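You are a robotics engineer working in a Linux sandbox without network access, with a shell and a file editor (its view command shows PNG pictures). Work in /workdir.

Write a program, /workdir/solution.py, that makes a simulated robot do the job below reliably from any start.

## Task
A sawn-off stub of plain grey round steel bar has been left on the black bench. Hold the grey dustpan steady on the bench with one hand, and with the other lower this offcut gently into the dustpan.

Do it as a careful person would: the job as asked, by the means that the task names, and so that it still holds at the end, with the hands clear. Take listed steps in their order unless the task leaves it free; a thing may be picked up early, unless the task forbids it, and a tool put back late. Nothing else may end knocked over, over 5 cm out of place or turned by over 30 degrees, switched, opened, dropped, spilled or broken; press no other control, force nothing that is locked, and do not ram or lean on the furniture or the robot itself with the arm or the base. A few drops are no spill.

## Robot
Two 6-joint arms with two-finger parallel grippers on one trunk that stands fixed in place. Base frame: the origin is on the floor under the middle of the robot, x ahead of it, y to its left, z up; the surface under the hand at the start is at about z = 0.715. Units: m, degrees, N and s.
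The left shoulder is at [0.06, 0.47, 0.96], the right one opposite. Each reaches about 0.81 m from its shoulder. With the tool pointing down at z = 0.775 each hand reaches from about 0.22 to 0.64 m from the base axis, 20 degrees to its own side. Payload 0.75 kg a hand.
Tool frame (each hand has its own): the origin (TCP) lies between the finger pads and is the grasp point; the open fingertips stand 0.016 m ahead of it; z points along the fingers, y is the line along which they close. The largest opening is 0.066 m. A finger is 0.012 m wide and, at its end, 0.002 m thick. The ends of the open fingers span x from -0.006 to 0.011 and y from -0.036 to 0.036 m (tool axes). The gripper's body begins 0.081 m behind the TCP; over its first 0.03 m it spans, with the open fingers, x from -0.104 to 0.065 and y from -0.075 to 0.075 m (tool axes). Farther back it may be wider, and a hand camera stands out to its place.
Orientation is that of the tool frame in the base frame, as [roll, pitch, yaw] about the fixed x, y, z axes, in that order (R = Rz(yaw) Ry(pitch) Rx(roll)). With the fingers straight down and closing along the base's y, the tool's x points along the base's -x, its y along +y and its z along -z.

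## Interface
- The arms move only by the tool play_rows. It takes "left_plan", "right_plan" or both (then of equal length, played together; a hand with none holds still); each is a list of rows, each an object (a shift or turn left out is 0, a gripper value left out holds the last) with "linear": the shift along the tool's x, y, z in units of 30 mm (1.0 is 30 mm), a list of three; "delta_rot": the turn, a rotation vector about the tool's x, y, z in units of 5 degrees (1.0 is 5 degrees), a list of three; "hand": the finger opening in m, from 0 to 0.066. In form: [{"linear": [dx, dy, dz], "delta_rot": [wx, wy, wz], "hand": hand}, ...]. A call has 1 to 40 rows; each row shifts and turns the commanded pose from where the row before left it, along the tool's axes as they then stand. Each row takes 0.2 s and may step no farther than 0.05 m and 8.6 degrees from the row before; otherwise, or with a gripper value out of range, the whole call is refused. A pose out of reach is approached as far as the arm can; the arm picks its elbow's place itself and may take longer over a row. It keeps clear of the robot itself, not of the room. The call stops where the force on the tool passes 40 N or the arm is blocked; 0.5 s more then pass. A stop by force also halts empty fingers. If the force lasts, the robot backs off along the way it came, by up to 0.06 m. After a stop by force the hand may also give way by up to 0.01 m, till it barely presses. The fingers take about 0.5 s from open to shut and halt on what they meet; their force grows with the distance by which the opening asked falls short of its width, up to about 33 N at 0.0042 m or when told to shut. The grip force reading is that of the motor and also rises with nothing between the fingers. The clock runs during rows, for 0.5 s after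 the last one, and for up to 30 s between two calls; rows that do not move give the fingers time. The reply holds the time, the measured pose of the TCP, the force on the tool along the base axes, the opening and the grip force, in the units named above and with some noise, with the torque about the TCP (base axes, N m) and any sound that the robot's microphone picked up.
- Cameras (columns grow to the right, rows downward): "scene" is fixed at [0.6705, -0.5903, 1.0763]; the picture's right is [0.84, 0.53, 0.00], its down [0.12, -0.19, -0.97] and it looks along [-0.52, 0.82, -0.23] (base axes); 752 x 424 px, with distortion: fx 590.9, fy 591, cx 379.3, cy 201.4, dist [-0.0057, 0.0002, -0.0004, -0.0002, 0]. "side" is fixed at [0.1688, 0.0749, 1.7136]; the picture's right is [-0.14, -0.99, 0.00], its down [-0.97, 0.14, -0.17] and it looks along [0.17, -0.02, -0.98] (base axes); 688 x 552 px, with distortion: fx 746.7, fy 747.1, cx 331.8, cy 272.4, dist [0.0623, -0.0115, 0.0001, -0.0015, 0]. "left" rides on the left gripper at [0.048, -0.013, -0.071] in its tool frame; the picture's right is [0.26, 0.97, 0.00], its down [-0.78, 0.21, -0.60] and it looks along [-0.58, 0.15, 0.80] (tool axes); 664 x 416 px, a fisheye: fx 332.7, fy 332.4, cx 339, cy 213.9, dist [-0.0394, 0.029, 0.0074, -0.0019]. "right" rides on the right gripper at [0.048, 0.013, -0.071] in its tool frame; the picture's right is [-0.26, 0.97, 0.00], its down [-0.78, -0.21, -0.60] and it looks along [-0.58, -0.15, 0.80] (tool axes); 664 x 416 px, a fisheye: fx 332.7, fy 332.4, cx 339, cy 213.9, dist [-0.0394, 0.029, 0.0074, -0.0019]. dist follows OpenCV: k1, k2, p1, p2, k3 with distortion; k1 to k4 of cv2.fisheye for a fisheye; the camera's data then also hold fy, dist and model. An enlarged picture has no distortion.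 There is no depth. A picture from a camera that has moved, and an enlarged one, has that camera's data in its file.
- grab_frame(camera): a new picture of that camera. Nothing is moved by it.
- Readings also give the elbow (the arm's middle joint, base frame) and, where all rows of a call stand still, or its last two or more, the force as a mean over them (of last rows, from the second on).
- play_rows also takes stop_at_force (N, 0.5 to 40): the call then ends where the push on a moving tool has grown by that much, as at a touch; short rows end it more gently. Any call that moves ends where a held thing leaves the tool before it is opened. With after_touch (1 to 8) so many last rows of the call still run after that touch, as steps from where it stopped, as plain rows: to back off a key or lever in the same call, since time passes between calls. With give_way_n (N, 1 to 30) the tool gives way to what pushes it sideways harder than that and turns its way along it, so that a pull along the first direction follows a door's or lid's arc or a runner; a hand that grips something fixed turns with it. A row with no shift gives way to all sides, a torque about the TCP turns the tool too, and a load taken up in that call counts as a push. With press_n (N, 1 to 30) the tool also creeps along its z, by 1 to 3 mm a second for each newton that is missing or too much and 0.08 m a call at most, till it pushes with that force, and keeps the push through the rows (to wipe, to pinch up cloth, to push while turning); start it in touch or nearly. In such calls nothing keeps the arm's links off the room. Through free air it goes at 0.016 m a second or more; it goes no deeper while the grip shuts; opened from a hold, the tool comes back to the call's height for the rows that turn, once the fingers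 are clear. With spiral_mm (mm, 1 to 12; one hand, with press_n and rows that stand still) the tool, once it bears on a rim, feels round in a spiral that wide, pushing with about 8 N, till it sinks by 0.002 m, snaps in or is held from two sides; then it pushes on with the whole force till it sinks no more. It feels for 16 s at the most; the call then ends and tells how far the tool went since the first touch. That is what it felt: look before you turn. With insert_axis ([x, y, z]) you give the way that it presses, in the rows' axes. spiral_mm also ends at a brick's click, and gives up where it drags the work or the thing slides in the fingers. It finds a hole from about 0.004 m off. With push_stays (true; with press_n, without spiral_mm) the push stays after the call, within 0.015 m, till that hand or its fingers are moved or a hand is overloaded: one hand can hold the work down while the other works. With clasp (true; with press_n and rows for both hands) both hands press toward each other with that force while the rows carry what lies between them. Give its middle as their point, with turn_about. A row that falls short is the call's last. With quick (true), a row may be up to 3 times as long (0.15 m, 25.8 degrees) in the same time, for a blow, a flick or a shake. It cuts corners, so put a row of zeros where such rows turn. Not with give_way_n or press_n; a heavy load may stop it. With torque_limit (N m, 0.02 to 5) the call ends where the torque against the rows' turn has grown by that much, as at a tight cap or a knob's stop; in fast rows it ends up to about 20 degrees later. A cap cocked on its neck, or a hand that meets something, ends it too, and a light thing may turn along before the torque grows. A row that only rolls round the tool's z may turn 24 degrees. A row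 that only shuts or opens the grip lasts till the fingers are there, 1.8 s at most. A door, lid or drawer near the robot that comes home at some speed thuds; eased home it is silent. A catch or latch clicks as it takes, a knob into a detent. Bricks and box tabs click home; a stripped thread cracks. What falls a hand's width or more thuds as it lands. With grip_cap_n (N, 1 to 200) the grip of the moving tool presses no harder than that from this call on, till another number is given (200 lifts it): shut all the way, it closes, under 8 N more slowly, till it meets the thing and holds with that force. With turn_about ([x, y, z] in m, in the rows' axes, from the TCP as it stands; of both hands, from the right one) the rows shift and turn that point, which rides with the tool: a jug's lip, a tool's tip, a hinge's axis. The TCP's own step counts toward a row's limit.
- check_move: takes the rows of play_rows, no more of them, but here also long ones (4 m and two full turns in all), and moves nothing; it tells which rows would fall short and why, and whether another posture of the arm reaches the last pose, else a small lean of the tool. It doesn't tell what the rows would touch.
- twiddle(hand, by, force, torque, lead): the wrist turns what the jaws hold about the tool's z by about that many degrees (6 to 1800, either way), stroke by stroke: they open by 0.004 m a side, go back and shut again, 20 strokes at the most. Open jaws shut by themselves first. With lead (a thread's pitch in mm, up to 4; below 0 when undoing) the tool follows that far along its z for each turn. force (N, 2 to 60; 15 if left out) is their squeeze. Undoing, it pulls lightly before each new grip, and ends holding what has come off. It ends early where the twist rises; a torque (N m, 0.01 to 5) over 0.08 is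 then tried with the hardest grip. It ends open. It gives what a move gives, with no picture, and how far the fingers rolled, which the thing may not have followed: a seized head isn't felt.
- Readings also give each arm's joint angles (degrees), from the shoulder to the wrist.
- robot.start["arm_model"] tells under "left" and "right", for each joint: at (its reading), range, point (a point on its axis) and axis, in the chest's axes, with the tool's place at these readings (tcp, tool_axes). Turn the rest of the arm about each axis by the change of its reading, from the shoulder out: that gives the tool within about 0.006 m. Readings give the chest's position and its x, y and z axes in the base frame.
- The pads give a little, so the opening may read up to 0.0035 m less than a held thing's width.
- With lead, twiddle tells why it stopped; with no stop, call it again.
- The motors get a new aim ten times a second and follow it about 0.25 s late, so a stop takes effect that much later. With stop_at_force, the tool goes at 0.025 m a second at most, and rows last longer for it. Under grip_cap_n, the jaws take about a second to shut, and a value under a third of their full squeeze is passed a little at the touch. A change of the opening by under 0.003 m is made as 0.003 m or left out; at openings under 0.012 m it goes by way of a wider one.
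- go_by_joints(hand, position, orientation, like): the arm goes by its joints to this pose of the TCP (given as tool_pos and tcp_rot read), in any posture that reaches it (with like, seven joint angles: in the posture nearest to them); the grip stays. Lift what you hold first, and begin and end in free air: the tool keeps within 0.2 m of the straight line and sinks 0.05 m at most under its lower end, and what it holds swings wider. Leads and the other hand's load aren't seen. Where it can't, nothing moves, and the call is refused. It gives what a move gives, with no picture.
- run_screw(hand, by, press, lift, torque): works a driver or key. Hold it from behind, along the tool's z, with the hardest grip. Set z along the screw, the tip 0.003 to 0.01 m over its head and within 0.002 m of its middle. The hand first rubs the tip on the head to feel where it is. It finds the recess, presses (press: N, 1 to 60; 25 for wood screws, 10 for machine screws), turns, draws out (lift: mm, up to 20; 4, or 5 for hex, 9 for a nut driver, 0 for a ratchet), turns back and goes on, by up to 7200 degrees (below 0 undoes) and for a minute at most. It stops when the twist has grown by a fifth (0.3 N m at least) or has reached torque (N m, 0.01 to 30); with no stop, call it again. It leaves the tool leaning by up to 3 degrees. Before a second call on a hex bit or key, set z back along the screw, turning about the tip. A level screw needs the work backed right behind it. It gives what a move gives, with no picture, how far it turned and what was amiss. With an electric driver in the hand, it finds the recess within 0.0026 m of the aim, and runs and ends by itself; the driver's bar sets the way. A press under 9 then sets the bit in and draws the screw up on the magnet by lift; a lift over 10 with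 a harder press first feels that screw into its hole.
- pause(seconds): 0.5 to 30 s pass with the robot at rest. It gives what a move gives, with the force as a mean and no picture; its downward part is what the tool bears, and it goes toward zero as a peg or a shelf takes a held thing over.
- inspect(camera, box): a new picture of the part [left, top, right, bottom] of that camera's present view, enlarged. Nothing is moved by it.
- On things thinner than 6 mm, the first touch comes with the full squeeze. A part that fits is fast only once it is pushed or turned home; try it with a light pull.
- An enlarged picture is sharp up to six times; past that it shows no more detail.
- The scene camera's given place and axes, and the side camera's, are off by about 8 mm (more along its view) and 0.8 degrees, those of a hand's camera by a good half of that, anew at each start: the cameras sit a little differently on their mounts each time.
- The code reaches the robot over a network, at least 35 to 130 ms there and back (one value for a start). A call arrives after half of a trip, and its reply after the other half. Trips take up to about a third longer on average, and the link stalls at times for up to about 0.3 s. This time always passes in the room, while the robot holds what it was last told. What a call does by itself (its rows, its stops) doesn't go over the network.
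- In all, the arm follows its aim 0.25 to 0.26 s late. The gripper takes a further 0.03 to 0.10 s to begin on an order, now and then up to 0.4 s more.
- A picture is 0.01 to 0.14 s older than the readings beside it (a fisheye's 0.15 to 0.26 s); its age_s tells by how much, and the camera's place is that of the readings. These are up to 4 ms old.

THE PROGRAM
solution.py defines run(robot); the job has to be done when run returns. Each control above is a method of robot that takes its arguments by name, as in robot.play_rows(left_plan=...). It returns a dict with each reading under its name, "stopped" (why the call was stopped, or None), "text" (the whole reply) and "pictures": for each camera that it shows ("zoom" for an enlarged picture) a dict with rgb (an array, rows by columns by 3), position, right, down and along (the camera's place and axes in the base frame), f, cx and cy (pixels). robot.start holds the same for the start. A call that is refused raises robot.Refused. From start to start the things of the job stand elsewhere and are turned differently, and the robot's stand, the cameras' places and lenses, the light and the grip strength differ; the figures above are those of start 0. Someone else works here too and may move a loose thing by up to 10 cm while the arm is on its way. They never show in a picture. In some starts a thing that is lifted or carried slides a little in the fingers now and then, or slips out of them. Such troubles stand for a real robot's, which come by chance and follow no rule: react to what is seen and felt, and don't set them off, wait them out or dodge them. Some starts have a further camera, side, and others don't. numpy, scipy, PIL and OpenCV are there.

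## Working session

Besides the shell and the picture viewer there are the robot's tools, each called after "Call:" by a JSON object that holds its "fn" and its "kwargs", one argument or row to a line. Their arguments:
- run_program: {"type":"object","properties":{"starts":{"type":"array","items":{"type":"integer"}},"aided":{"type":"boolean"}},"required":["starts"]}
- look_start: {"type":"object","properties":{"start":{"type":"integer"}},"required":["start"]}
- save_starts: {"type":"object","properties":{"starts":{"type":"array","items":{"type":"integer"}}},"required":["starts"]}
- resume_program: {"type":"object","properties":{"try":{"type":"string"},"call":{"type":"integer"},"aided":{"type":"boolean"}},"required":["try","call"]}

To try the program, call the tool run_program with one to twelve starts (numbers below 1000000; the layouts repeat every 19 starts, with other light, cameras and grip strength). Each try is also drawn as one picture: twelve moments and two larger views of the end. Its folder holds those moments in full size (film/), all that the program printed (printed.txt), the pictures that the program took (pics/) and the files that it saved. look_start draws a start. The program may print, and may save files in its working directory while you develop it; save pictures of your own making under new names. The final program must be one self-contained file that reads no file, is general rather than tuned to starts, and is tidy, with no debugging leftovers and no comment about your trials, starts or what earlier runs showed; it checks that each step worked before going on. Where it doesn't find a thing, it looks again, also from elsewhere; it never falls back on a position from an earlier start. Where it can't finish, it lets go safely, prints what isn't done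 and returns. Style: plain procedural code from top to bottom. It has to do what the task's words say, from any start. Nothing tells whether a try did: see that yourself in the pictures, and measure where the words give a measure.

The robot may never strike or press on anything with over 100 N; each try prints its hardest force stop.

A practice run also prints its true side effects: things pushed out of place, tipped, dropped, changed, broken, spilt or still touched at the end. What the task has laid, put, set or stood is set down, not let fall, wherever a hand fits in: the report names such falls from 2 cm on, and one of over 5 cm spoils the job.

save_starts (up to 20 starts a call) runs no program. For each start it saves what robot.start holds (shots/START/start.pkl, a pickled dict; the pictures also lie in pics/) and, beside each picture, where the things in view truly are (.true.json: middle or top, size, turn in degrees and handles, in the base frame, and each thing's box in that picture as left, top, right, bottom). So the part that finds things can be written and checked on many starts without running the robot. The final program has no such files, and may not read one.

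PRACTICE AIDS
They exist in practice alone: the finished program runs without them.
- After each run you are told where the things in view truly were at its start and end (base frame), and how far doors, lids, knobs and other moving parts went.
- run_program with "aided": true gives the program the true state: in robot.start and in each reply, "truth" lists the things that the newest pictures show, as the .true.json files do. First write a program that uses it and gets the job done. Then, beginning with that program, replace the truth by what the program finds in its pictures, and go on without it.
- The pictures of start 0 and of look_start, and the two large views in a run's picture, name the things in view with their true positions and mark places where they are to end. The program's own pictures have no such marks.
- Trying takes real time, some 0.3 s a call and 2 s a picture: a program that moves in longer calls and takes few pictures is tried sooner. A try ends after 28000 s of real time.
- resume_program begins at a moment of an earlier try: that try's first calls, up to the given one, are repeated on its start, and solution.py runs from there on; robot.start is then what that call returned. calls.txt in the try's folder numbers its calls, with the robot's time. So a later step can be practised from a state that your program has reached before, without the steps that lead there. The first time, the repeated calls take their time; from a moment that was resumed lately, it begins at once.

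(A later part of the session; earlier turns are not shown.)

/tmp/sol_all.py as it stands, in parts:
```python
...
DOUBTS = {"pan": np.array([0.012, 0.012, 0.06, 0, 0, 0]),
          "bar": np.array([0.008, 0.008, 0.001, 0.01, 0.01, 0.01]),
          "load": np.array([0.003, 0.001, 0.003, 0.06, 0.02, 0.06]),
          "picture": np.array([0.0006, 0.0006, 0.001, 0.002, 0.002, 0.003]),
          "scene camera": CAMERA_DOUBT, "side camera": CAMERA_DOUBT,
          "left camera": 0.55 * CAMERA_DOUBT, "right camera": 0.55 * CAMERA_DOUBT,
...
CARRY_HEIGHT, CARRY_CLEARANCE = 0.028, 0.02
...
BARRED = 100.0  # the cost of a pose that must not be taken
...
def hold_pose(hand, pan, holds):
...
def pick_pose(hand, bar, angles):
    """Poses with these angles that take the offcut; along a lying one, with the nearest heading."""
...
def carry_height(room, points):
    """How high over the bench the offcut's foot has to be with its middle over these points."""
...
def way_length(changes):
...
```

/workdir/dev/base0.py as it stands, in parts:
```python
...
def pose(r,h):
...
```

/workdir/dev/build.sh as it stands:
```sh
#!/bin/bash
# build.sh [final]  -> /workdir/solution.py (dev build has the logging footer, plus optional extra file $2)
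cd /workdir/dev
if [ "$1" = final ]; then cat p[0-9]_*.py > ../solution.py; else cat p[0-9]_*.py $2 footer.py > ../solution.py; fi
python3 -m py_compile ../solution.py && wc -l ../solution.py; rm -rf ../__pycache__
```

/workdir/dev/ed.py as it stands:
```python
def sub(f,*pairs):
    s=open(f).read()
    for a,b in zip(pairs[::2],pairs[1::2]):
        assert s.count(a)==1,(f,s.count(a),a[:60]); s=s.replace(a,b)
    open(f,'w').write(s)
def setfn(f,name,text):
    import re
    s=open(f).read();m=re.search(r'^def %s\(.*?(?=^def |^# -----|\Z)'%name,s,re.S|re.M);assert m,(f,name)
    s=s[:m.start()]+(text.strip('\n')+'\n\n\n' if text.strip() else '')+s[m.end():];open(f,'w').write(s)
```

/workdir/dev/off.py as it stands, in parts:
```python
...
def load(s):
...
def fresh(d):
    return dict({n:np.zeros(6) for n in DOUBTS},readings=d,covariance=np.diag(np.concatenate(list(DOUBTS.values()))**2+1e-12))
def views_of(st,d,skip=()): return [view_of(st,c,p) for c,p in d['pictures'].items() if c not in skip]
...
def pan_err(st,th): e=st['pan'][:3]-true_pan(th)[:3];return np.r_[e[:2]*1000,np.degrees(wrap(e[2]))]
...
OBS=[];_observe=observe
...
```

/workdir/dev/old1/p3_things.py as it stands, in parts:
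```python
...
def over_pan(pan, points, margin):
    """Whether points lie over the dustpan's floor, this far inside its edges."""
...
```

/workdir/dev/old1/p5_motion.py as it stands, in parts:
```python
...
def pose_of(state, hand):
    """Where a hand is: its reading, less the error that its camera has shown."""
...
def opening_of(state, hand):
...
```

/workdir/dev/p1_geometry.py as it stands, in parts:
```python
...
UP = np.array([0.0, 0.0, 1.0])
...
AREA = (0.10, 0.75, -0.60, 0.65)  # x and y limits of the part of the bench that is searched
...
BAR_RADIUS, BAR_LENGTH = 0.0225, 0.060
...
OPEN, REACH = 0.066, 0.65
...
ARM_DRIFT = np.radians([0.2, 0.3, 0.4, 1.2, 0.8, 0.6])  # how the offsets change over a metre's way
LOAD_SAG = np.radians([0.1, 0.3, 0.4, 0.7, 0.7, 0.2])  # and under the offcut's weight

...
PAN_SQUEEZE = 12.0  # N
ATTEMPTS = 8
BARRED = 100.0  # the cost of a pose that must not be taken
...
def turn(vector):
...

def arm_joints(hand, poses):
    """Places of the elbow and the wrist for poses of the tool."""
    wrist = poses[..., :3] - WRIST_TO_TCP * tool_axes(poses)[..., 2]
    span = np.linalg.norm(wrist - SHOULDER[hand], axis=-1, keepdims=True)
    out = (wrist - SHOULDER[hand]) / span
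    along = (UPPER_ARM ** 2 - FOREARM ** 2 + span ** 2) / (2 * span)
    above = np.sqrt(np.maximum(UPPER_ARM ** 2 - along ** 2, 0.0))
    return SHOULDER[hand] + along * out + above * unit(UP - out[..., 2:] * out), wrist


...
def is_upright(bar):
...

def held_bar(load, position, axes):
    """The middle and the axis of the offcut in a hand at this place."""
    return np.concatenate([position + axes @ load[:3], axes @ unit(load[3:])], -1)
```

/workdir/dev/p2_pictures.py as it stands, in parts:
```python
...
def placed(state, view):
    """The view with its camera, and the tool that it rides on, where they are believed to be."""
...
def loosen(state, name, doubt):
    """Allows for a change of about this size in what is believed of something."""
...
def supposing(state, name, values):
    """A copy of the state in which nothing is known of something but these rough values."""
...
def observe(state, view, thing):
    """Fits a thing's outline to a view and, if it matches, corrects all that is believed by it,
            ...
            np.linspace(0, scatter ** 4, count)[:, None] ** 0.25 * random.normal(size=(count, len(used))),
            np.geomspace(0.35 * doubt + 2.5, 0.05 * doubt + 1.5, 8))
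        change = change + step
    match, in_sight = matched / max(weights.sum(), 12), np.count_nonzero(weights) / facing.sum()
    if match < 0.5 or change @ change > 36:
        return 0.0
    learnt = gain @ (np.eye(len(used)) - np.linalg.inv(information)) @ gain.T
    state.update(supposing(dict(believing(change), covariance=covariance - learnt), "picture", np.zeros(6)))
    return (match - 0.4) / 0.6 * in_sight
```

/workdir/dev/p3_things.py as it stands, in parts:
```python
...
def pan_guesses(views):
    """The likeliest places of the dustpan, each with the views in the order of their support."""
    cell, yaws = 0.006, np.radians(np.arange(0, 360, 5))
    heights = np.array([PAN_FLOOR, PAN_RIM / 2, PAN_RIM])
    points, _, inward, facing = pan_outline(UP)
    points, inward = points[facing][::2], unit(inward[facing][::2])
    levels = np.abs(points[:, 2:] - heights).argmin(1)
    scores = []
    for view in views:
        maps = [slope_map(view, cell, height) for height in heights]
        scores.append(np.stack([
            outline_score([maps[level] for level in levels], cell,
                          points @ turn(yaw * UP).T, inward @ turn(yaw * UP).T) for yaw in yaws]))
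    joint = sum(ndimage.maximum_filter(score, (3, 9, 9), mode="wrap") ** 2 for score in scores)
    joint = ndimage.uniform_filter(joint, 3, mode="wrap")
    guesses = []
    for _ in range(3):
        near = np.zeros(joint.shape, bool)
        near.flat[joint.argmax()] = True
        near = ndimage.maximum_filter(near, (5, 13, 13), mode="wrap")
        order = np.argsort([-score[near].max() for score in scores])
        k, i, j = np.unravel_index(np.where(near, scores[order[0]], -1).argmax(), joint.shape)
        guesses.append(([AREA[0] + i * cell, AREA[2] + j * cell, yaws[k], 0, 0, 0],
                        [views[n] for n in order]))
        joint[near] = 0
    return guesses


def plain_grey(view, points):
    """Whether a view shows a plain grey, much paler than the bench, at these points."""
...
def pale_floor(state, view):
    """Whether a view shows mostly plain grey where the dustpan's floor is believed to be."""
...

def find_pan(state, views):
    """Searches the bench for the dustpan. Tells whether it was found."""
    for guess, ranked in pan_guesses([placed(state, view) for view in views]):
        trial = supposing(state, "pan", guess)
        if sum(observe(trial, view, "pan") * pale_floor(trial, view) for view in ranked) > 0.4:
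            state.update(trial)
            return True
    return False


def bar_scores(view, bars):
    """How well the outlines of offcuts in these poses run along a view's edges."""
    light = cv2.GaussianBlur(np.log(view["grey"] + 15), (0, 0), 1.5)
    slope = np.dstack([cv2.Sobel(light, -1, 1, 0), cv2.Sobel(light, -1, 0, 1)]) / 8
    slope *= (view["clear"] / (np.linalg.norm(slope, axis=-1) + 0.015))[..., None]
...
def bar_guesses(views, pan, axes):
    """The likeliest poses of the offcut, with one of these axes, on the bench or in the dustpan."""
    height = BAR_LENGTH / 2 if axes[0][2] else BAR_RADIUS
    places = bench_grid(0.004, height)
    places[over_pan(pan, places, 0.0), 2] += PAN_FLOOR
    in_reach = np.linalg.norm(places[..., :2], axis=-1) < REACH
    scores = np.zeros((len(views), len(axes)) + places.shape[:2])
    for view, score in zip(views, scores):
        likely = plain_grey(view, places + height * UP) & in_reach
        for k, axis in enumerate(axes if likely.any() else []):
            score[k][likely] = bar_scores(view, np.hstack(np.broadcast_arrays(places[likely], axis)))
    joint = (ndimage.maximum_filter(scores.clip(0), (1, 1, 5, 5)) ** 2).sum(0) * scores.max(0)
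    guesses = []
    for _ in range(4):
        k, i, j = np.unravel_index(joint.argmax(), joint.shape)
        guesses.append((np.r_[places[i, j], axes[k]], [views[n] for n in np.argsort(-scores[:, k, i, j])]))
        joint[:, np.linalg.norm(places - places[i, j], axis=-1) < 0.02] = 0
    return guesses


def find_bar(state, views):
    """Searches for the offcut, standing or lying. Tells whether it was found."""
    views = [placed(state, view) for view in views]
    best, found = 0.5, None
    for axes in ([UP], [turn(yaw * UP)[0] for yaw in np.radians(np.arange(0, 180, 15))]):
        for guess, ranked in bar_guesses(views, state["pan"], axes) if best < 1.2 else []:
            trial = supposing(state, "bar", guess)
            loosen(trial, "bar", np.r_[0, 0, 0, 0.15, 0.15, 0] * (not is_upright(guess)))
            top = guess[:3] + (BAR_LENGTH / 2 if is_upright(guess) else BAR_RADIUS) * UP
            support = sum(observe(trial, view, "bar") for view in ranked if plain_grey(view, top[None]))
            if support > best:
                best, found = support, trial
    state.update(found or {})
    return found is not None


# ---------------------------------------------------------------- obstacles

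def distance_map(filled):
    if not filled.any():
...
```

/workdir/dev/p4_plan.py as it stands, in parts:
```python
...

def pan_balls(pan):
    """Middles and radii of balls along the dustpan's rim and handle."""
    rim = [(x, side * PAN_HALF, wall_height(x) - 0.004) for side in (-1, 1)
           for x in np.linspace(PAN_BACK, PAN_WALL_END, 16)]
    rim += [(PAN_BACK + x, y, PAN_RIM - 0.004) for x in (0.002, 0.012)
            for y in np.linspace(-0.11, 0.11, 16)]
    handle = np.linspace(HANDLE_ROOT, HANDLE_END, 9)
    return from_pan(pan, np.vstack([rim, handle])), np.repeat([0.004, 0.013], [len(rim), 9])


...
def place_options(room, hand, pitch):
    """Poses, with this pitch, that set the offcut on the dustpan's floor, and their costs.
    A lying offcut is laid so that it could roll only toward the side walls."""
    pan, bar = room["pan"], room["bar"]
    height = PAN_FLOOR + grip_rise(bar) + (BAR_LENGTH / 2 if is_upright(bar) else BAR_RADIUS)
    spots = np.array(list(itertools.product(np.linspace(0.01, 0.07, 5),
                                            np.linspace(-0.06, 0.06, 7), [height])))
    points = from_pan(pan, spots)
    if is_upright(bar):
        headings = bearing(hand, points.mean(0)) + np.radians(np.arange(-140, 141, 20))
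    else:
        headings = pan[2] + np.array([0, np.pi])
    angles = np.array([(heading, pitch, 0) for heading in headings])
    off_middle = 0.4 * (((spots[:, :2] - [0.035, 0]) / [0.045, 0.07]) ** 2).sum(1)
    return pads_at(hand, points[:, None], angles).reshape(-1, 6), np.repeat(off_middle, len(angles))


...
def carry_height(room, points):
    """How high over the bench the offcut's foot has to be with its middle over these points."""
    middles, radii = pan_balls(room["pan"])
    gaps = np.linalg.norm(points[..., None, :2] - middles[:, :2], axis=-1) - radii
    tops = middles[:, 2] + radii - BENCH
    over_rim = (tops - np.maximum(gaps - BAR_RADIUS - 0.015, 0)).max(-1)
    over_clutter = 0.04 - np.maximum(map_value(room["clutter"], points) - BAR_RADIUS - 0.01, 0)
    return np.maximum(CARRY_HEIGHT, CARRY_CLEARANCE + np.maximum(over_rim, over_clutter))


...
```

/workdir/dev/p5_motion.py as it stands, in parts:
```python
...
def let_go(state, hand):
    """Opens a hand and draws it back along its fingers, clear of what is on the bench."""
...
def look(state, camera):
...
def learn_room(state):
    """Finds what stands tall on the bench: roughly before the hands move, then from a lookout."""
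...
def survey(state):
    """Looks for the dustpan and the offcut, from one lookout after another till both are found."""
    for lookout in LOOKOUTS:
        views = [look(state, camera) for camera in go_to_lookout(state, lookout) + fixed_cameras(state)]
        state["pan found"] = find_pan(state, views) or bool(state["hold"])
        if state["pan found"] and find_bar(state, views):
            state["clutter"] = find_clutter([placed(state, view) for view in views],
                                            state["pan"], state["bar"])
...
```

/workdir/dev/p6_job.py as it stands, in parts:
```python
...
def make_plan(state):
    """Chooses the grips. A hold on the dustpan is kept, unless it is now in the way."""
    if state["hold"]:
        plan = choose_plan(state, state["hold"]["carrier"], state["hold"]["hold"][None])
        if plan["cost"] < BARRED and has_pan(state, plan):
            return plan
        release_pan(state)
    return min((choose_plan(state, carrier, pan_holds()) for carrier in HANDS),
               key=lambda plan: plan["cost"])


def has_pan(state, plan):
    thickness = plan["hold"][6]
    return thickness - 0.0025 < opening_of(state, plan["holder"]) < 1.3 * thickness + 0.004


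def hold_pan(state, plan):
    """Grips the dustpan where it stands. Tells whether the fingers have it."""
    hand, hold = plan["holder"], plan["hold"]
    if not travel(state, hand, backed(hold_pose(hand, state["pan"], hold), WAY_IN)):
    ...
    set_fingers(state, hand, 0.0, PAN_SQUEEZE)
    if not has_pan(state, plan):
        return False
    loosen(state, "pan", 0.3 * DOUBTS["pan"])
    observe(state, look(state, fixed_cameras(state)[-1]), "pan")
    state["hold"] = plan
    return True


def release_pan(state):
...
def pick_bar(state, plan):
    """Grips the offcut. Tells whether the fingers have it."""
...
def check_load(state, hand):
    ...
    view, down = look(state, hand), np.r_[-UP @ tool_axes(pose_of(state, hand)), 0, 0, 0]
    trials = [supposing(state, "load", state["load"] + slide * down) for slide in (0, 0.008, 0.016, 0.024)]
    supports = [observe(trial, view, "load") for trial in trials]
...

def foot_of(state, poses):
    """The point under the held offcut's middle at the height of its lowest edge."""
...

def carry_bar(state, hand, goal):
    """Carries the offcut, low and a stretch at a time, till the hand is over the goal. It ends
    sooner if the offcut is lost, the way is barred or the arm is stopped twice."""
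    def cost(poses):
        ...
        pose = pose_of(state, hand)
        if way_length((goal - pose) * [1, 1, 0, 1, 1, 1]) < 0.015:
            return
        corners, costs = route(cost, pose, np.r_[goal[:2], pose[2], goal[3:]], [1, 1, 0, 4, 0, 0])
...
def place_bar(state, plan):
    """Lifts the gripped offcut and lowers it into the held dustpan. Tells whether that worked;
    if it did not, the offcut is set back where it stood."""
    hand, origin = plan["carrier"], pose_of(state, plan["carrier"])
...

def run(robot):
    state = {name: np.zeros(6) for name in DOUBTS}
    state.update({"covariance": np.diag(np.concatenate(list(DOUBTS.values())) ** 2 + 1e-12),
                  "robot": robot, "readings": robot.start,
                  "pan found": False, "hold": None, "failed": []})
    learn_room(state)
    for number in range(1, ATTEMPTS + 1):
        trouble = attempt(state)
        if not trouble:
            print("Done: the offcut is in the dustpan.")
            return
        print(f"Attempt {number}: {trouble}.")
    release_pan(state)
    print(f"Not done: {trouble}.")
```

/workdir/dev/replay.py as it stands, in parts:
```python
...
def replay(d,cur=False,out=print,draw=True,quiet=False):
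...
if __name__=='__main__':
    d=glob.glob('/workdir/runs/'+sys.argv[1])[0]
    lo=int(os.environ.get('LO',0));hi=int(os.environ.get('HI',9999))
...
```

View /workdir/v/b.jpg

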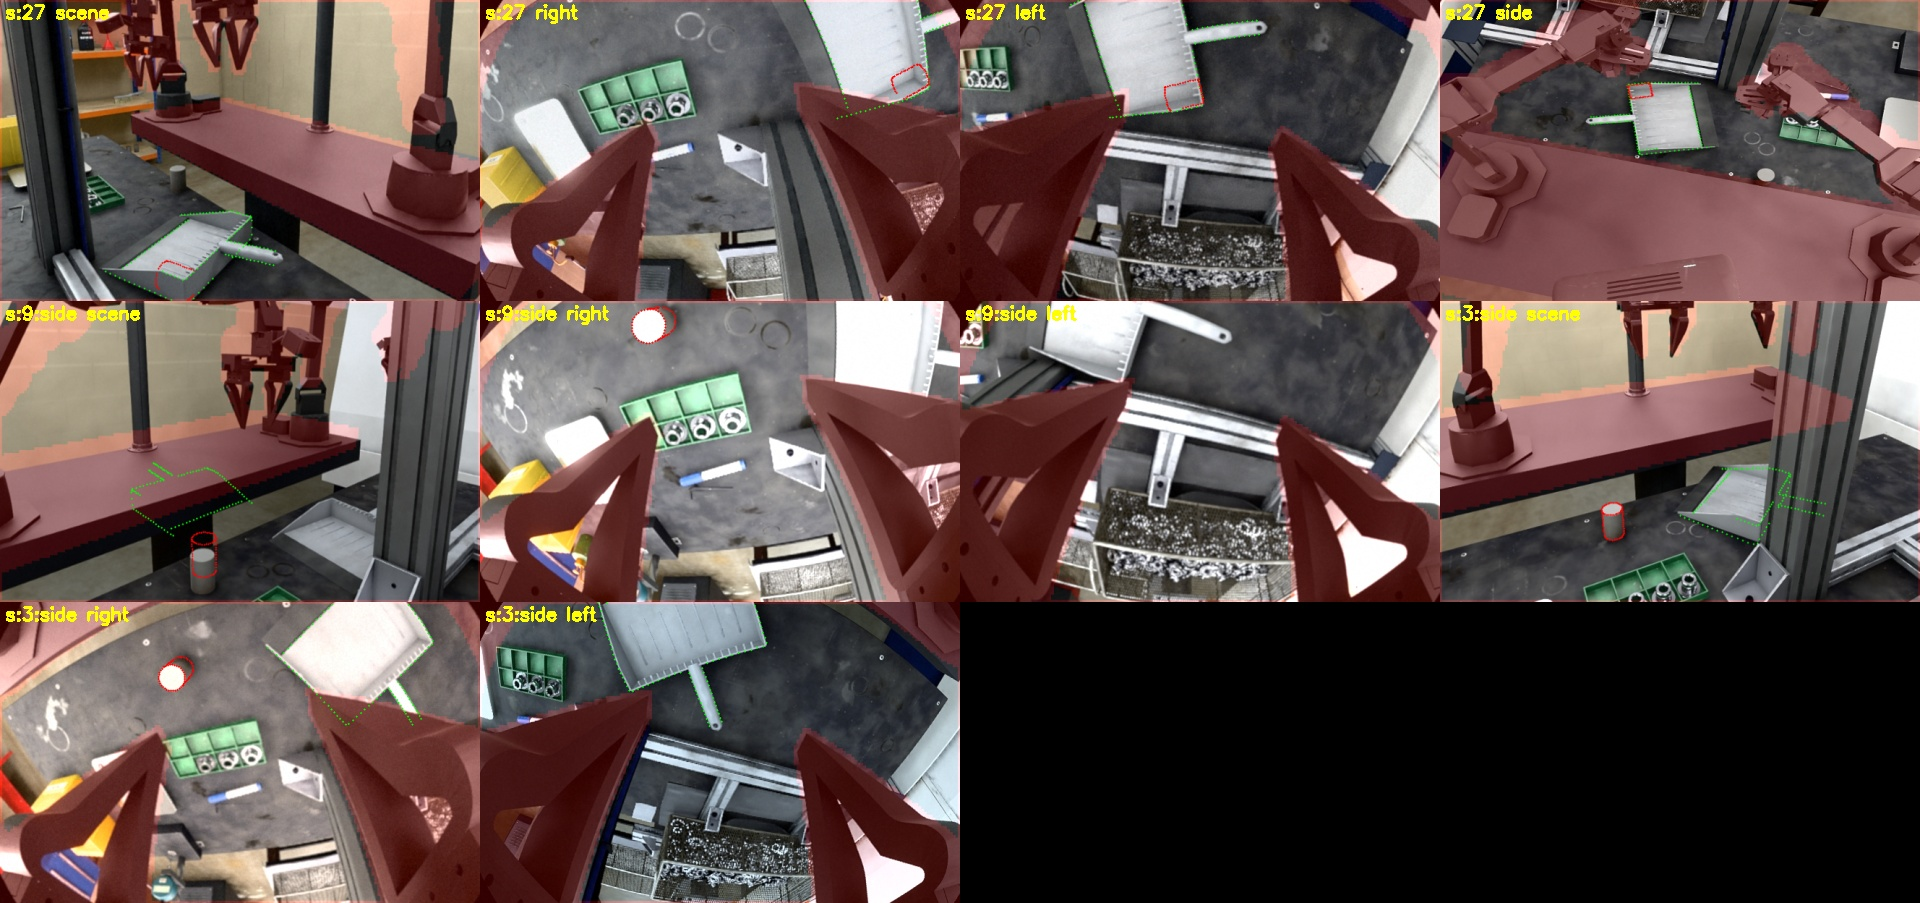

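```bash
cd /workdir/dev; export OMP_NUM_THREADS=1; python3 - <<'EOF'
from ed import *
sub('p2_pictures.py','return (match - 0.4) / 0.6 * in_sight','return (2 * match - 1) * in_sight')
sub('p3_things.py','''    guesses = []
    for _ in range(3):
        near''','''    guesses = []
    for _ in range(3):
        near''','''        k, i, j = np.unravel_index(np.where(near, scores[order[0]], -1).argmax(), joint.shape)
        guesses.append(([AREA[0] + i * cell, AREA[2] + j * cell, yaws[k], 0, 0, 0],
                        [views[n] for n in order]))
''','''        for first, best in enumerate(order):
            k, i, j = np.unravel_index(np.where(near, scores[best], -1).argmax(), joint.shape)
            guesses.append(([AREA[0] + i * cell, AREA[2] + j * cell, yaws[k], 0, 0, 0],
                            [views[n] for n in np.roll(order, -first)]))
''','''    in_reach = np.linalg.norm(places[..., :2], axis=-1) < REACH
''','''    free = ((np.linalg.norm(places[..., :2], axis=-1) < REACH)
            & (rim_gaps(pan, places).min(-1) > BAR_RADIUS - 0.012))
''','& in_reach','& free')
setfn('p3_things.py','find_pan','''
def find_pan(state, views):
    """Searches the bench for the dustpan. Tells whether it was found."""
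    best, found = 0.35, None
    for guess, ranked in pan_guesses([placed(state, view) for view in views]):
        trial = supposing(state, "pan", guess)
        support = sum(observe(trial, view, "pan") * pale_floor(trial, view) for view in ranked)
        if support > best:
            best, found = support, trial
        if best > SURE:
            break
    state.update(found or {})
    return found is not None
''')
setfn('p3_things.py','find_bar','''
def find_bar(state, views):
    """Searches for the offcut, standing or else lying. Tells whether it was found."""
    views = [placed(state, view) for view in views]
    lying = [turn(yaw * UP)[0] for yaw in np.radians(np.arange(0, 180, 15))]
    best, found = 0.35, None
    for axes, handicap in (([UP], 0.0), (lying, 0.2)):
        for guess, ranked in bar_guesses(views, state["pan"], axes):
            trial = supposing(state, "bar", guess)
            loosen(trial, "bar", np.r_[0, 0, 0, 0.15, 0.15, 0] * (axes is lying))
            body = guess[:3] + np.outer([0, 1], half_height(guess) * UP)
            support = sum(observe(trial, view, "bar") for view in ranked if plain_grey(view, body).any())
            if support - handicap > best:
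                best, found = support - handicap, trial
        if best > SURE:
            break
    state.update(found or {})
    return found is not None
''')
sub('p3_things.py','height = BAR_LENGTH / 2 if axes[0][2] else BAR_RADIUS','height = half_height(np.r_[0, 0, 0, axes[0]])')
sub('p4_plan.py','(BAR_LENGTH / 2 if is_upright(bar) else BAR_RADIUS)','half_height(bar)',
'''    gaps = np.linalg.norm(points[..., None, :2] - middles[:, :2], axis=-1) - radii
''','''    gaps = rim_gaps(room["pan"], points)
''')
import re
s=open('p4_plan.py').read();m=re.search(r'^def pan_balls\(.*?(?=^def )',s,re.S|re.M);pb=m.group(0);setfn('p4_plan.py','pan_balls','')
sub('p1_geometry.py','def arm_joints(',pb+'''def rim_gaps(pan, points):
    """Seen from above, how far points are from each ball on the dustpan's rim and handle."""
    middles, radii = pan_balls(pan)
    return np.linalg.norm(points[..., None, :2] - middles[:, :2], axis=-1) - radii


def arm_joints(''','def held_bar(','''def half_height(bar):
    return BAR_LENGTH / 2 if is_upright(bar) else BAR_RADIUS


def held_bar(''','''LOAD_SAG = ''','''SURE = 1.0  # the support, summed over the views, at which a search ends
LOAD_SAG = ''')
s=open('p1_geometry.py').read().split('\n');i=[k for k,l in enumerate(s) if l.startswith('SURE')][0];s[i],s[i+1]=s[i+1],s[i];open('p1_geometry.py','w').write('\n'.join(s))
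EOF
cat > t10.py <<'EOF'
from off import *
skip=sys.argv[3:];o=[]
for s in range(int(sys.argv[1]),int(sys.argv[2])):
    d,th=load(s);st=fresh(d);V=views_of(st,d,skip);ok=find_pan(st,V);OBS.clear();ok2=find_bar(st,V);B=np.array(th['steel blank']['centre'])
    bad=[x[2] for x in OBS if np.linalg.norm(x[-1][:3]-B)>.04 or x[-1][5]<.7]
    o.append('%d:%s/%s/%.1f'%(s,'%.0f'%np.abs(pan_err(st,th)).max() if ok else 'NOPAN','%.0f'%np.abs((st['bar'][:2]-B[:2])*1000).max() if ok2 else 'NOBAR',max(bad+[0])))
print(*o)
EOF
python3 t10.py 0 40 > /tmp/a.txt & python3 t10.py 0 40 side > /tmp/b.txt; wait; cat /tmp/a.txt /tmp/b.txt
python3 t15.py '009_*,010_*,011_*' > /tmp/a.txt & python3 t15.py '009_*,010_*,011_*' side > /tmp/b.txt; wait; grep 'PAN\|WRONG\|NONE' /tmp/a.txt; cat /tmp/b.txt
```

```text
0:2/3/0.1 1:5/4/0.0 2:7/4/0.0 3:9/6/0.0 4:9/4/0.0 5:2/1/0.0 6:2/3/0.1 7:5/6/0.0 8:5/6/0.2 9:4/4/0.1 10:5/6/0.0 11:7/9/0.0 12:6/5/0.0 13:2/3/0.0 14:2/2/0.1 15:10/10/0.5 16:9/8/0.3 17:13/15/0.0 18:3/1/0.1 19:10/10/0.0 20:5/4/0.0 21:4/7/0.2 22:2/4/0.2 23:7/8/0.1 24:3/3/0.0 25:2/2/0.0 26:5/3/0.4 27:6/8/0.2 28:4/7/0.0 29:5/7/0.0 30:3/3/0.0 31:6/6/0.0 32:2/2/0.1 33:2/2/0.0 34:1/1/0.5 35:4/2/0.0 36:4/4/0.0 37:6/5/0.0 38:5/5/0.0 39:5/5/0.1
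0:3/4/0.0 1:5/3/0.1 2:3/6/0.1 3:10/23/0.0 4:8/3/0.1 5:2/1/0.1 6:6/5/0.0 7:4/7/0.1 8:5/7/0.6 9:6/8/0.5 10:5/6/0.0 11:8/9/0.0 12:1/1/0.0 13:3/6/0.1 14:2/2/0.1 15:10/10/0.1 16:11/9/0.2 17:17/21/0.1 18:3/3/0.1 19:11/10/0.1 20:8/8/0.2 21:7/13/0.0 22:2/1/0.0 23:9/13/0.1 24:5/3/0.0 25:6/6/0.0 26:6/3/0.1 27:1/6/0.1 28:12/11/0.0 29:18/20/0.0 30:5/7/0.0 31:4/3/0.0 32:2/3/0.1 33:9/8/0.0 34:3/3/0.0 35:9/9/0.0 36:4/3/0.0 37:5/6/0.1 38:4/4/0.0 39:9/13/0.1
009_start11 11:U p1.9 .3+.7+.9/0.1 | 41:U p0.5***** .4+.9/0.0 | 50:U p0.9***** .8+.9/0.0
009_start13 11:U p1.4 .0+.5+.8/0.0 | 63:Up p1.3 .7+.2+.7/0.2
/009_start4 11:U p1.6 .0+.4+.8/0.0 | 75:Up p1.5 .3+.6+.7/0.1
/009_start6 11:U p1.9 .5+.8+.6/0.1 | 65:Up p1.1 .3+.7/0.0 | 123:Up p1.8 .2+.5+.7/0.0
010_start12 11:U p1.3 .5+.7+.9/0.0 | 31:U p0.7***** .7+.8/0.0 | 72:Up p1.2 .4+.5+.8/0.0
010_start14 11:U p1.7 .5+.6+.7/0.0 | 53:U p0.9***** .6+.7/0.1 | 101:Up p1.7 .0+.3+.8/0.0
010_start15 10:U p1.4 .0+.8+.8/0.0 | 29:U p0.7***** .5+.0/0.1 | 60:U p0.7***** .7+.5/0.2 | 95:U p0.3***** .7+.4/0.2
010_start16 11:U p2.0 .0+.6+.8/0.0 | 32:U p1.0* .4+.8/0.0 | 80:Up p2.0 .6+.6+.7/0.0
010_start17 11 PAN True [-4.4 27.3 -1.4] | 11:U p1.1 .0+1.0+.8/0.0 | 63:Up p1.1 .0+.4+.0/0.9 WRONG
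010_start18 11:U p1.0****** .0+.6+.6/0.0 | 75:Up p0.5******** .0+.1+.8/0.6
010_start20 11:U p1.9 .7+.7+.8/0.0 | 73:Up p1.7 .0+.1+.7/0.5
010_start23 11:U p1.2 .0+.5+.7/0.1 | 35:U p0.0***** .4+.8/0.1 | 91:Up p1.1 .4+.4+.8/0.1
011_start22 11:U p1.8 .0+.6+.8/0.1 | 23:U p1.8 .0+.6+.6/0.1 | 57:L p1.7 .0+.7+.5/0.1 | 119:Lp p1.8 .2+.4+.6/0.2
011_start26 11:U p1.7 .0+.5+.7/0.0 | 45:L p1.6 .0+.6+.7/0.3 | 104:Lp p1.8 .0+.3+.5/0.3
011_start33 11:U p1.4 .3+.7+.8/0.0 | 35:L p1.3 .3+.7+.9/0.1 | 72:L p0.3***** .6+.9/0.2 | 114:Lp p1.4 .2+.2+.6/0.1
011_start35 11:U p2.0 .0+.6+.8/0.0 | 50:L p1.9 .3+.7+.8/0.0 | 83:L p1.0 .7+.8/0.3 | 134:Lp p2.0 .0+.5+.6/0.1
```

```bash
cd /workdir/dev; export OMP_NUM_THREADS=1; python3 - <<'EOF'
from ed import *
sub('p5_motion.py','''        state["pan found"] = find_pan(state, views) or bool(state["hold"])
''','''        if state["hold"]:
            for view in views:
                observe(state, view, "pan")
        else:
            state["pan found"] = find_pan(state, views)
''')
EOF
cat > marg.py <<'EOF'
# margins of close looks in logged runs
from replay import *
for d in sorted(sum((glob.glob('/workdir/runs/'+g) for g in sys.argv[1].split(',')),[]))[int(sys.argv[2])::2]:
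    o=[];ph=['s']
    def out(*a):
        if len(a)<2: o.append(str(a[0]));return
        if a[1].startswith('plan'): ph[0]='h' if 'H' not in o else 'p';o.append('c'+a[1].split()[-1])
        if a[1]=='HOLD_PAN': ph[0]='p';o.append('H' if a[2] else 'h!')
        if a[1]=='PICK_BAR': ph[0]='c';o.append('P' if a[2] else 'p!')
        if a[1]=='  obs' and (ph[0],a[2]) in(('h','pan'),('p','bar')): o.append(a[4].split()[1][3:])
        if a[1]==' steer' and not a[3]: o.append('steer!')
        if a[1]=='travel' and not a[3]: o.append('travel!')
        if a[1]==' load': o.append('%.0f:%.0f%s'%(float(a[3].split(',')[2]),float(a[6].split()[1]),'/'+a[9].split()[-1] if a[9] else ''))
        if a[1]=='LOWER_BAR': o.append('L' if a[2] else 'l!')
    replay(d,out=out,draw=False);print(d.split('/')[-1],*o[:45])
EOF
python3 marg.py '009_*,010_*' 0 > /tmp/a.txt & python3 marg.py '009_*,010_*' 1 > /tmp/b.txt; wait; cat /tmp/a.txt /tmp/b.txt
```

```text
009_start11 c1.61 96 96 95 96 H 92 93 83 P 14:10/11 c1.57 95 12 p! c1.64 95 88 85 P 15:2/2 16:71/71 15:32/33 15:38/39 l! L
009_start4 c1.58 89 83 70 99 H 94 89 76 P 12:12/13 11:34/33 18:16/17 17:67/68 17:47/48 17:34/35 L
010_start12 c3.08 95 95 95 94 H 90 19 p! c3.08 92 93 79 P 9:18/19 9:29/29 10:51/53 10:64/66 10:48/49 L
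010_start15 travel! travel! c4.58 94 94 91 92 H 90 13 p! travel! travel! c5.38 91 86 73 P 7:19/18 6:29/27 6:29/27 L travel! travel! c5.39 84 83 78 P 8:30/29 7:31/29 L travel! travel! c5.32 89 85 72 P 9:17/17 8:29/28 7:29/28 L travel! travel!
010_start17 c1.15 90 88 82 98 H 82 83 86 P 9:24/24 10:37/37 9:23/24 10:24/25 9:27/28 L
010_start20 c2.86 97 93 98 96 H 91 89 68 P 8:28/28 9:39/39 8:44/45 8:66/66 9:66/67 L
009_start13 c2.18 97 92 97 97 H 85 86 84 P 14:14/16 14:44/46 15:70/72 15:48/50 L
009_start6 c2.83 97 98 98 94 H 90 92 88 P 14:12/13 14:41/41 17:39/40 16:67/68 17:43/45 L c1.16 H 71 76 74 P 13:16/18 15:69/70 L
010_start14 c0.80 92 89 81 98 H 94 91 75 P 9:28/27 c0.81 94 91 67 P 10:36/36 11:40/40 11:23/23 12:23/23 11:26/27 L
010_start16 c0.61 90 84 72 98 H 92 07 p! c0.60 92 91 80 P 12:34/35 12:34/34 11:22/23 11:30/31 11:23/24 L
010_start18 c1.96 94 98 95 93 H 94 92 81 P 9:35/35 9:35/36 10:21/24 9:38/40 9:46/48 9:74/77 10:39/41 L
010_start23 c2.33 91 89 83 98 H 95 07 p! c2.50 96 90 72 P 9:29/29 9:33/32 9:25/24 9:21/21 9:47/47 steer! 9:51/50 9:31/32 steer! L
```

```bash
cd /workdir/dev; export OMP_NUM_THREADS=1; python3 - <<'EOF'
from ed import *
sub('p5_motion.py','''        if state["hold"]:
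            for view in views:
                observe(state, view, "pan")
        else:
            state["pan found"] = find_pan(state, views)
''','''        state["pan found"] = find_pan(state, views)
''')
setfn('p3_things.py','find_pan','''
def find_pan(state, views):
    """Searches the bench for the dustpan. Tells whether it was found. A held one is taken to be
    where it was gripped, unless the views clearly show it elsewhere."""
    best, found = 0.35, None
    if state["hold"]:
        found = dict(state)
        best += sum(observe(found, view, "pan") for view in views)
    for guess, ranked in pan_guesses([placed(state, view) for view in views]):
        trial = supposing(state, "pan", guess)
        support = sum(observe(trial, view, "pan") * pale_floor(trial, view) for view in ranked)
        if support > best:
            best, found = support, trial
        if best > SURE:
            break
    state.update(found or {})
    return found is not None
''')
setfn('p6_job.py','has_pan','''
def has_pan(state, plan):
    """Whether the holding hand is at its grip, with as much between the fingers as it should have."""
    hand, thickness = plan["holder"], plan["hold"][6]
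    miss = hold_pose(hand, state["pan"], plan["hold"]) - pose_of(state, hand)
    return (np.linalg.norm(miss[:3]) < 0.025
            and thickness - 0.0025 < opening_of(state, hand) < 1.3 * thickness + 0.004)
''')
sub('p6_job.py','''    if not has_pan(state, plan):
        return False
    loosen(state, "pan", 0.3 * DOUBTS["pan"])
    observe(state, look(state, fixed_cameras(state)[-1]), "pan")
    state["hold"] = plan
    return True
''','''    loosen(state, "pan", 0.3 * DOUBTS["pan"])
    return has_pan(state, plan)
''','for slide in (0, 0.008, 0.016, 0.024)]','for slide in np.arange(5) * 0.008]',
'''        if way_length((goal - pose) * [1, 1, 0, 1, 1, 1]) < 0.015:
''','''        if way_length((goal - pose) * [1, 1, 0, 1, 1, 1]) < 0.015 or needs_new_grip(state, pose):
''','''    sooner if the offcut is lost, the way is barred or the arm is stopped twice."""''','''    sooner if the offcut is lost or slides far, the way is barred or the arm is stopped twice."""''',
'''def carry_bar(''','''def needs_new_grip(state, pose):
    """Whether the offcut has slid down to the fingertips while there is free bench under it."""
    foot = foot_of(state, pose)
    return (pose[2] - foot[2] > BAR_LENGTH - 0.003 and carry_height(state, foot) <= CARRY_HEIGHT
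            and not over_pan(state["pan"], foot, -0.08))


def carry_bar(''','the offcut is set back where it stood','the offcut is set back on the bench')
setfn('p6_job.py','attempt','''
def take_step(state):
    """Takes hold of the dustpan or, once that is held, brings the offcut and lets go of both.
    Returns what went wrong, or None."""
    plan = make_plan(state)
    if plan["cost"] >= BARRED:
        return "the dustpan and the offcut cannot both be reached"
    if not state["hold"]:
        if hold_pan(state, plan):
            state["hold"] = plan
            return None
        let_go(state, plan["holder"])
        state["failed"].append(hold_pose(plan["holder"], state["pan"], plan["hold"]))
        return "the dustpan was not gripped"
    gripped = pick_bar(state, plan)
    if gripped:
        state["lowered"] = place_bar(state, plan)
    let_go(state, plan["carrier"])
    if gripped and state["lowered"]:
        release_pan(state)
        return None
    state["failed"].append(pick_pose(plan["carrier"], state["bar"], plan["pick"]))
    return "the offcut was not lowered into the dustpan" if gripped else "the offcut was not gripped"
''')
setfn('p6_job.py','run','''
def run(robot):
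    state = {name: np.zeros(6) for name in DOUBTS}
    state.update({"covariance": np.diag(np.concatenate(list(DOUBTS.values())) ** 2 + 1e-12),
                  "robot": robot, "readings": robot.start,
                  "pan found": False, "hold": None, "lowered": False, "failed": []})
    learn_room(state)
    for _ in range(MOST_STEPS):
        if not survey(state):
            release_pan(state)
            trouble = "the offcut was not found" if state["pan found"] else "the dustpan was not found"
        elif state["lowered"] and over_pan(state["pan"], state["bar"][:3], 0.015):
            print("Done: the offcut was lowered into the dustpan and is seen there.")
            return
        else:
            trouble = take_step(state)
        if trouble:
            print(f"Setback: {trouble}.")
    release_pan(state)
    if state["lowered"]:
        print("Not confirmed: the offcut was lowered into the dustpan, but was not seen there after.")
    else:
        print("Not done: the offcut has not been lowered into the dustpan.")
''')
sub('off.py',"readings=d,","readings=d,hold=None,failed=[],")
EOF
cat > x_hard.py <<'EOF'

# experiment: no side camera, other lookouts first, and a pan that is believed elsewhere at first
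_k = [0]
fixed_cameras = lambda state: ["scene"]
_survey = survey
def survey(state):
    global LOOKOUTS
    LOOKOUTS = np.roll(LOOKOUTS, -1, 0)
    r = _survey(state)
    _k[0] += 1
    if _k[0] == 1:
        state["pan"] = state["pan"] + np.r_[turn(state["pan"][2] * UP)[:2, 0] * 0.04, 0, 0, 0, 0]
    return r
EOF
./build.sh dev x_hard.py
```

```text
1305 ../solution.py
```

Call:
{"fn": "run_program", "kwargs": {
  "starts": [34,27,28,29,32,39],
  "aided": true
}}

```text
start 34: the program crashed; ended at 8 s after 4 calls; force stops 0; side effects: none; picture: runs/012_start34/film.png
truly, at the start (base frame, m): dustpan middle [0.42, 0.08, 0.747], turned 80.0 degrees; steel blank middle [0.392, -0.174, 0.745], turned 33.0 degrees; flanged bushing middle [0.517, -0.194, 0.732], turned -90.0 degrees; flanged bushing middle [0.517, -0.245, 0.732], turned -50.0 degrees; pocket tray middle [0.492, -0.27, 0.723], turned -90.0 degrees; flanged bushing middle [0.517, -0.295, 0.732], turned -10.0 degrees; marker pen middle [0.622, -0.26, 0.724], turned -82.0 degrees
truly, at the end (base frame, m): dustpan middle [0.42, 0.08, 0.747], turned 80.0 degrees; steel blank middle [0.392, -0.174, 0.745], turned 33.0 degrees; pocket tray middle [0.492, -0.27, 0.723], turned -90.0 degrees; flanged bushing middle [0.517, -0.245, 0.732], turned -50.0 degrees; flanged bushing middle [0.517, -0.194, 0.732], turned -90.0 degrees; flanged bushing middle [0.517, -0.295, 0.732], turned -10.0 degrees
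Traceback (most recent call last):
  File "solution.py", line 1305, in run
    _run(_Proxy(robot))
    ~~~~^^^^^^^^^^^^^^^
  File "solution.py", line 1257, in run
    for _ in range(MOST_STEPS):
                   ^^^^^^^^^^
NameError: name 'MOST_STEPS' is not defined

start 27: the program crashed; ended at 8 s after 4 calls; force stops 0; side effects: none; picture: runs/012_start27/film.png
truly, at the start (base frame, m): dustpan middle [0.366, 0.185, 0.747], turned -68.0 degrees; steel blank middle [0.232, -0.153, 0.745], turned 79.0 degrees; flanged bushing middle [0.465, -0.194, 0.732], turned -90.0 degrees; flanged bushing middle [0.465, -0.245, 0.732], turned -50.0 degrees; pocket tray middle [0.44, -0.27, 0.723], turned -90.0 degrees; flanged bushing middle [0.465, -0.295, 0.732], turned -10.0 degrees; marker pen middle [0.57, -0.26, 0.724], turned -82.0 degrees
truly, at the end (base frame, m): dustpan middle [0.366, 0.185, 0.747], turned -68.0 degrees; steel blank middle [0.232, -0.153, 0.745], turned 79.0 degrees; pocket tray middle [0.44, -0.27, 0.723], turned -90.0 degrees; flanged bushing middle [0.465, -0.245, 0.732], turned -50.0 degrees; flanged bushing middle [0.465, -0.194, 0.732], turned -90.0 degrees; flanged bushing middle [0.465, -0.295, 0.732], turned -10.0 degrees; marker pen middle [0.57, -0.26, 0.724], turned -82.0 degrees
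Traceback (most recent call last):
  File "solution.py", line 1305, in run
    _run(_Proxy(robot))
    ~~~~^^^^^^^^^^^^^^^
  File "solution.py", line 1257, in run
    for _ in range(MOST_STEPS):
                   ^^^^^^^^^^
NameError: name 'MOST_STEPS' is not defined

start 28: the program crashed; ended at 9 s after 4 calls; force stops 0; side effects: none; picture: runs/012_start28/film.png
truly, at the start (base frame, m): dustpan middle [0.41, 0.216, 0.747], turned -97.0 degrees; steel blank middle [0.307, -0.156, 0.745], turned 56.0 degrees; flanged bushing middle [0.491, -0.094, 0.732], turned -90.0 degrees; flanged bushing middle [0.491, -0.145, 0.732], turned -50.0 degrees; pocket tray middle [0.466, -0.17, 0.723], turned -90.0 degrees; flanged bushing middle [0.491, -0.195, 0.732], turned -10.0 degrees; marker pen middle [0.596, -0.16, 0.724], turned -82.0 degrees; hex key middle [0.656, -0.18, 0.717], turned -102.0 degrees
truly, at the end (base frame, m): dustpan middle [0.41, 0.216, 0.747], turned -97.0 degrees; steel blank middle [0.307, -0.156, 0.745], turned 56.0 degrees; pocket tray middle [0.466, -0.17, 0.723], turned -90.0 degrees; flanged bushing middle [0.491, -0.195, 0.732], turned -10.0 degrees; flanged bushing middle [0.491, -0.145, 0.732], turned -50.0 degrees; flanged bushing middle [0.491, -0.094, 0.732], turned -90.0 degrees; bench scale tare button middle [0.435, -0.465, 0.734], slid to -0.0 (shut 0.0, open 0.002); bench scale middle [0.521, -0.41, 0.724], turned -90.0 degrees; marker pen middle [0.596, -0.16, 0.724], turned -82.0 degrees
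truly, parts that move: bench scale tare button slides from 0 (shut) to 2 (open) mm: -0 at the start, -0 to -0 on the way, -0 at the end
Traceback (most recent call last):
  File "solution.py", line 1305, in run
    _run(_Proxy(robot))
    ~~~~^^^^^^^^^^^^^^^
  File "solution.py", line 1257, in run
    for _ in range(MOST_STEPS):
                   ^^^^^^^^^^
NameError: name 'MOST_STEPS' is not defined

start 29: the program crashed; ended at 8 s after 4 calls; force stops 0; side effects: none; picture: runs/012_start29/film.png
truly, at the start (base frame, m): dustpan middle [0.382, 0.123, 0.747], turned 112.0 degrees; steel blank middle [0.307, -0.176, 0.745], turned 81.0 degrees; flanged bushing middle [0.479, -0.144, 0.732], turned -90.0 degrees; flanged bushing middle [0.479, -0.195, 0.732], turned -50.0 degrees; pocket tray middle [0.454, -0.22, 0.723], turned -90.0 degrees; flanged bushing middle [0.479, -0.245, 0.732], turned -10.0 degrees; marker pen middle [0.584, -0.21, 0.724], turned -82.0 degrees; hex key middle [0.644, -0.23, 0.717], turned -102.0 degrees
truly, at the end (base frame, m): dustpan middle [0.382, 0.123, 0.747], turned 112.0 degrees; steel blank middle [0.307, -0.176, 0.745], turned 81.0 degrees; pocket tray middle [0.454, -0.22, 0.723], turned -90.0 degrees; flanged bushing middle [0.479, -0.245, 0.732], turned -10.0 degrees; flanged bushing middle [0.479, -0.195, 0.732], turned -50.0 degrees; flanged bushing middle [0.479, -0.144, 0.732], turned -90.0 degrees; marker pen middle [0.584, -0.21, 0.724], turned -82.0 degrees; bench scale tare button middle [0.423, -0.515, 0.734], slid to -0.0 (shut 0.0, open 0.002); bench scale middle [0.509, -0.46, 0.724], turned -90.0 degrees
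truly, parts that move: bench scale tare button slides from 0 (shut) to 2 (open) mm: -0 at the start, -0 to -0 on the way, -0 at the end
Traceback (most recent call last):
  File "solution.py", line 1305, in run
    _run(_Proxy(robot))
    ~~~~^^^^^^^^^^^^^^^
  File "solution.py", line 1257, in run
    for _ in range(MOST_STEPS):
                   ^^^^^^^^^^
NameError: name 'MOST_STEPS' is not defined

start 32: the program crashed; ended at 9 s after 4 calls; force stops 0; side effects: none; picture: runs/012_start32/film.png
truly, at the start (base frame, m): dustpan middle [0.355, -0.087, 0.747], turned 128.0 degrees; steel blank middle [0.215, -0.281, 0.745], turned -152.0 degrees; flanged bushing middle [0.217, -0.421, 0.732], turned -135.0 degrees; flanged bushing middle [0.181, -0.457, 0.732], turned -95.0 degrees; pocket tray middle [0.146, -0.457, 0.723], turned -135.0 degrees; flanged bushing middle [0.146, -0.492, 0.732], turned -55.0 degrees; marker pen middle [0.245, -0.542, 0.724], turned -127.0 degrees
truly, at the end (base frame, m): dustpan middle [0.355, -0.087, 0.747], turned 128.0 degrees; steel blank middle [0.215, -0.281, 0.745], turned -152.0 degrees; flanged bushing middle [0.217, -0.421, 0.732], turned -135.0 degrees; flanged bushing middle [0.181, -0.457, 0.732], turned -95.0 degrees; pocket tray middle [0.146, -0.457, 0.723], turned -135.0 degrees; flanged bushing middle [0.146, -0.492, 0.732], turned -55.0 degrees; marker pen middle [0.245, -0.542, 0.724], turned -127.0 degrees
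Traceback (most recent call last):
  File "solution.py", line 1305, in run
    _run(_Proxy(robot))
    ~~~~^^^^^^^^^^^^^^^
  File "solution.py", line 1257, in run
    for _ in range(MOST_STEPS):
                   ^^^^^^^^^^
NameError: name 'MOST_STEPS' is not defined

start 39: the program crashed; ended at 8 s after 4 calls; force stops 0; side effects: none; picture: runs/012_start39/film.png
truly, at the start (base frame, m): dustpan middle [0.355, 0.111, 0.747], turned 72.0 degrees; steel blank middle [0.276, -0.168, 0.745], turned 171.0 degrees; flanged bushing middle [0.545, -0.133, 0.732], turned -90.0 degrees; flanged bushing middle [0.545, -0.184, 0.732], turned -50.0 degrees; pocket tray middle [0.52, -0.209, 0.723], turned -90.0 degrees; flanged bushing middle [0.545, -0.234, 0.732], turned -10.0 degrees; marker pen middle [0.65, -0.199, 0.724], turned -82.0 degrees
truly, at the end (base frame, m): dustpan middle [0.355, 0.111, 0.747], turned 72.0 degrees; steel blank middle [0.276, -0.168, 0.745], turned 171.0 degrees; pocket tray middle [0.52, -0.209, 0.723], turned -90.0 degrees; flanged bushing middle [0.545, -0.234, 0.732], turned -10.0 degrees; flanged bushing middle [0.545, -0.184, 0.732], turned -50.0 degrees; flanged bushing middle [0.545, -0.133, 0.732], turned -90.0 degrees
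Traceback (most recent call last):
  File "solution.py", line 1305, in run
    _run(_Proxy(robot))
    ~~~~^^^^^^^^^^^^^^^
  File "solution.py", line 1257, in run
    for _ in range(MOST_STEPS):
                   ^^^^^^^^^^
NameError: name 'MOST_STEPS' is not defined
```

```bash
cd /workdir/dev; sed -i 's/^ATTEMPTS = 8/MOST_STEPS = 12/' p1_geometry.py; cat > lint.py <<'EOF'
import ast,builtins,glob,symtable
src=''.join(open(f).read() for f in sorted(glob.glob('/workdir/dev/p[0-9]_*.py')))
T=symtable.symtable(src,'s','exec');top={s.get_name() for s in T.get_symbols() if s.is_assigned() or s.is_imported()};used={'run'}
def walk(t):
    for s in t.get_symbols():
        if s.is_global() and s.is_referenced(): used.add(s.get_name())
        if t is not T and s.is_local() and s.get_name() in top: print('shadows',t.get_name(),s.get_name())
    for c in t.get_children(): walk(c)
walk(T)
for f in ast.walk(ast.parse(src)):
    if isinstance(f,ast.FunctionDef):
        N=[n for n in ast.walk(f) if isinstance(n,ast.Name)];un=({n.id for n in N if isinstance(n.ctx,ast.Store)}|{a.arg for a in f.args.args})-{n.id for n in N if isinstance(n.ctx,ast.Load)}-{'_'}
        if un: print('unused local',f.name,un)
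print('undefined',used-top-set(dir(builtins)),'unused',top-used,'long lines',sum(len(l)>100 for l in src.split('\n')))
EOF
echo 'python3 lint.py' >> build.sh; ./build.sh dev x_hard.py
```

```text
1305 ../solution.py
shadows edges_near line
undefined set() unused set() long lines 27
```

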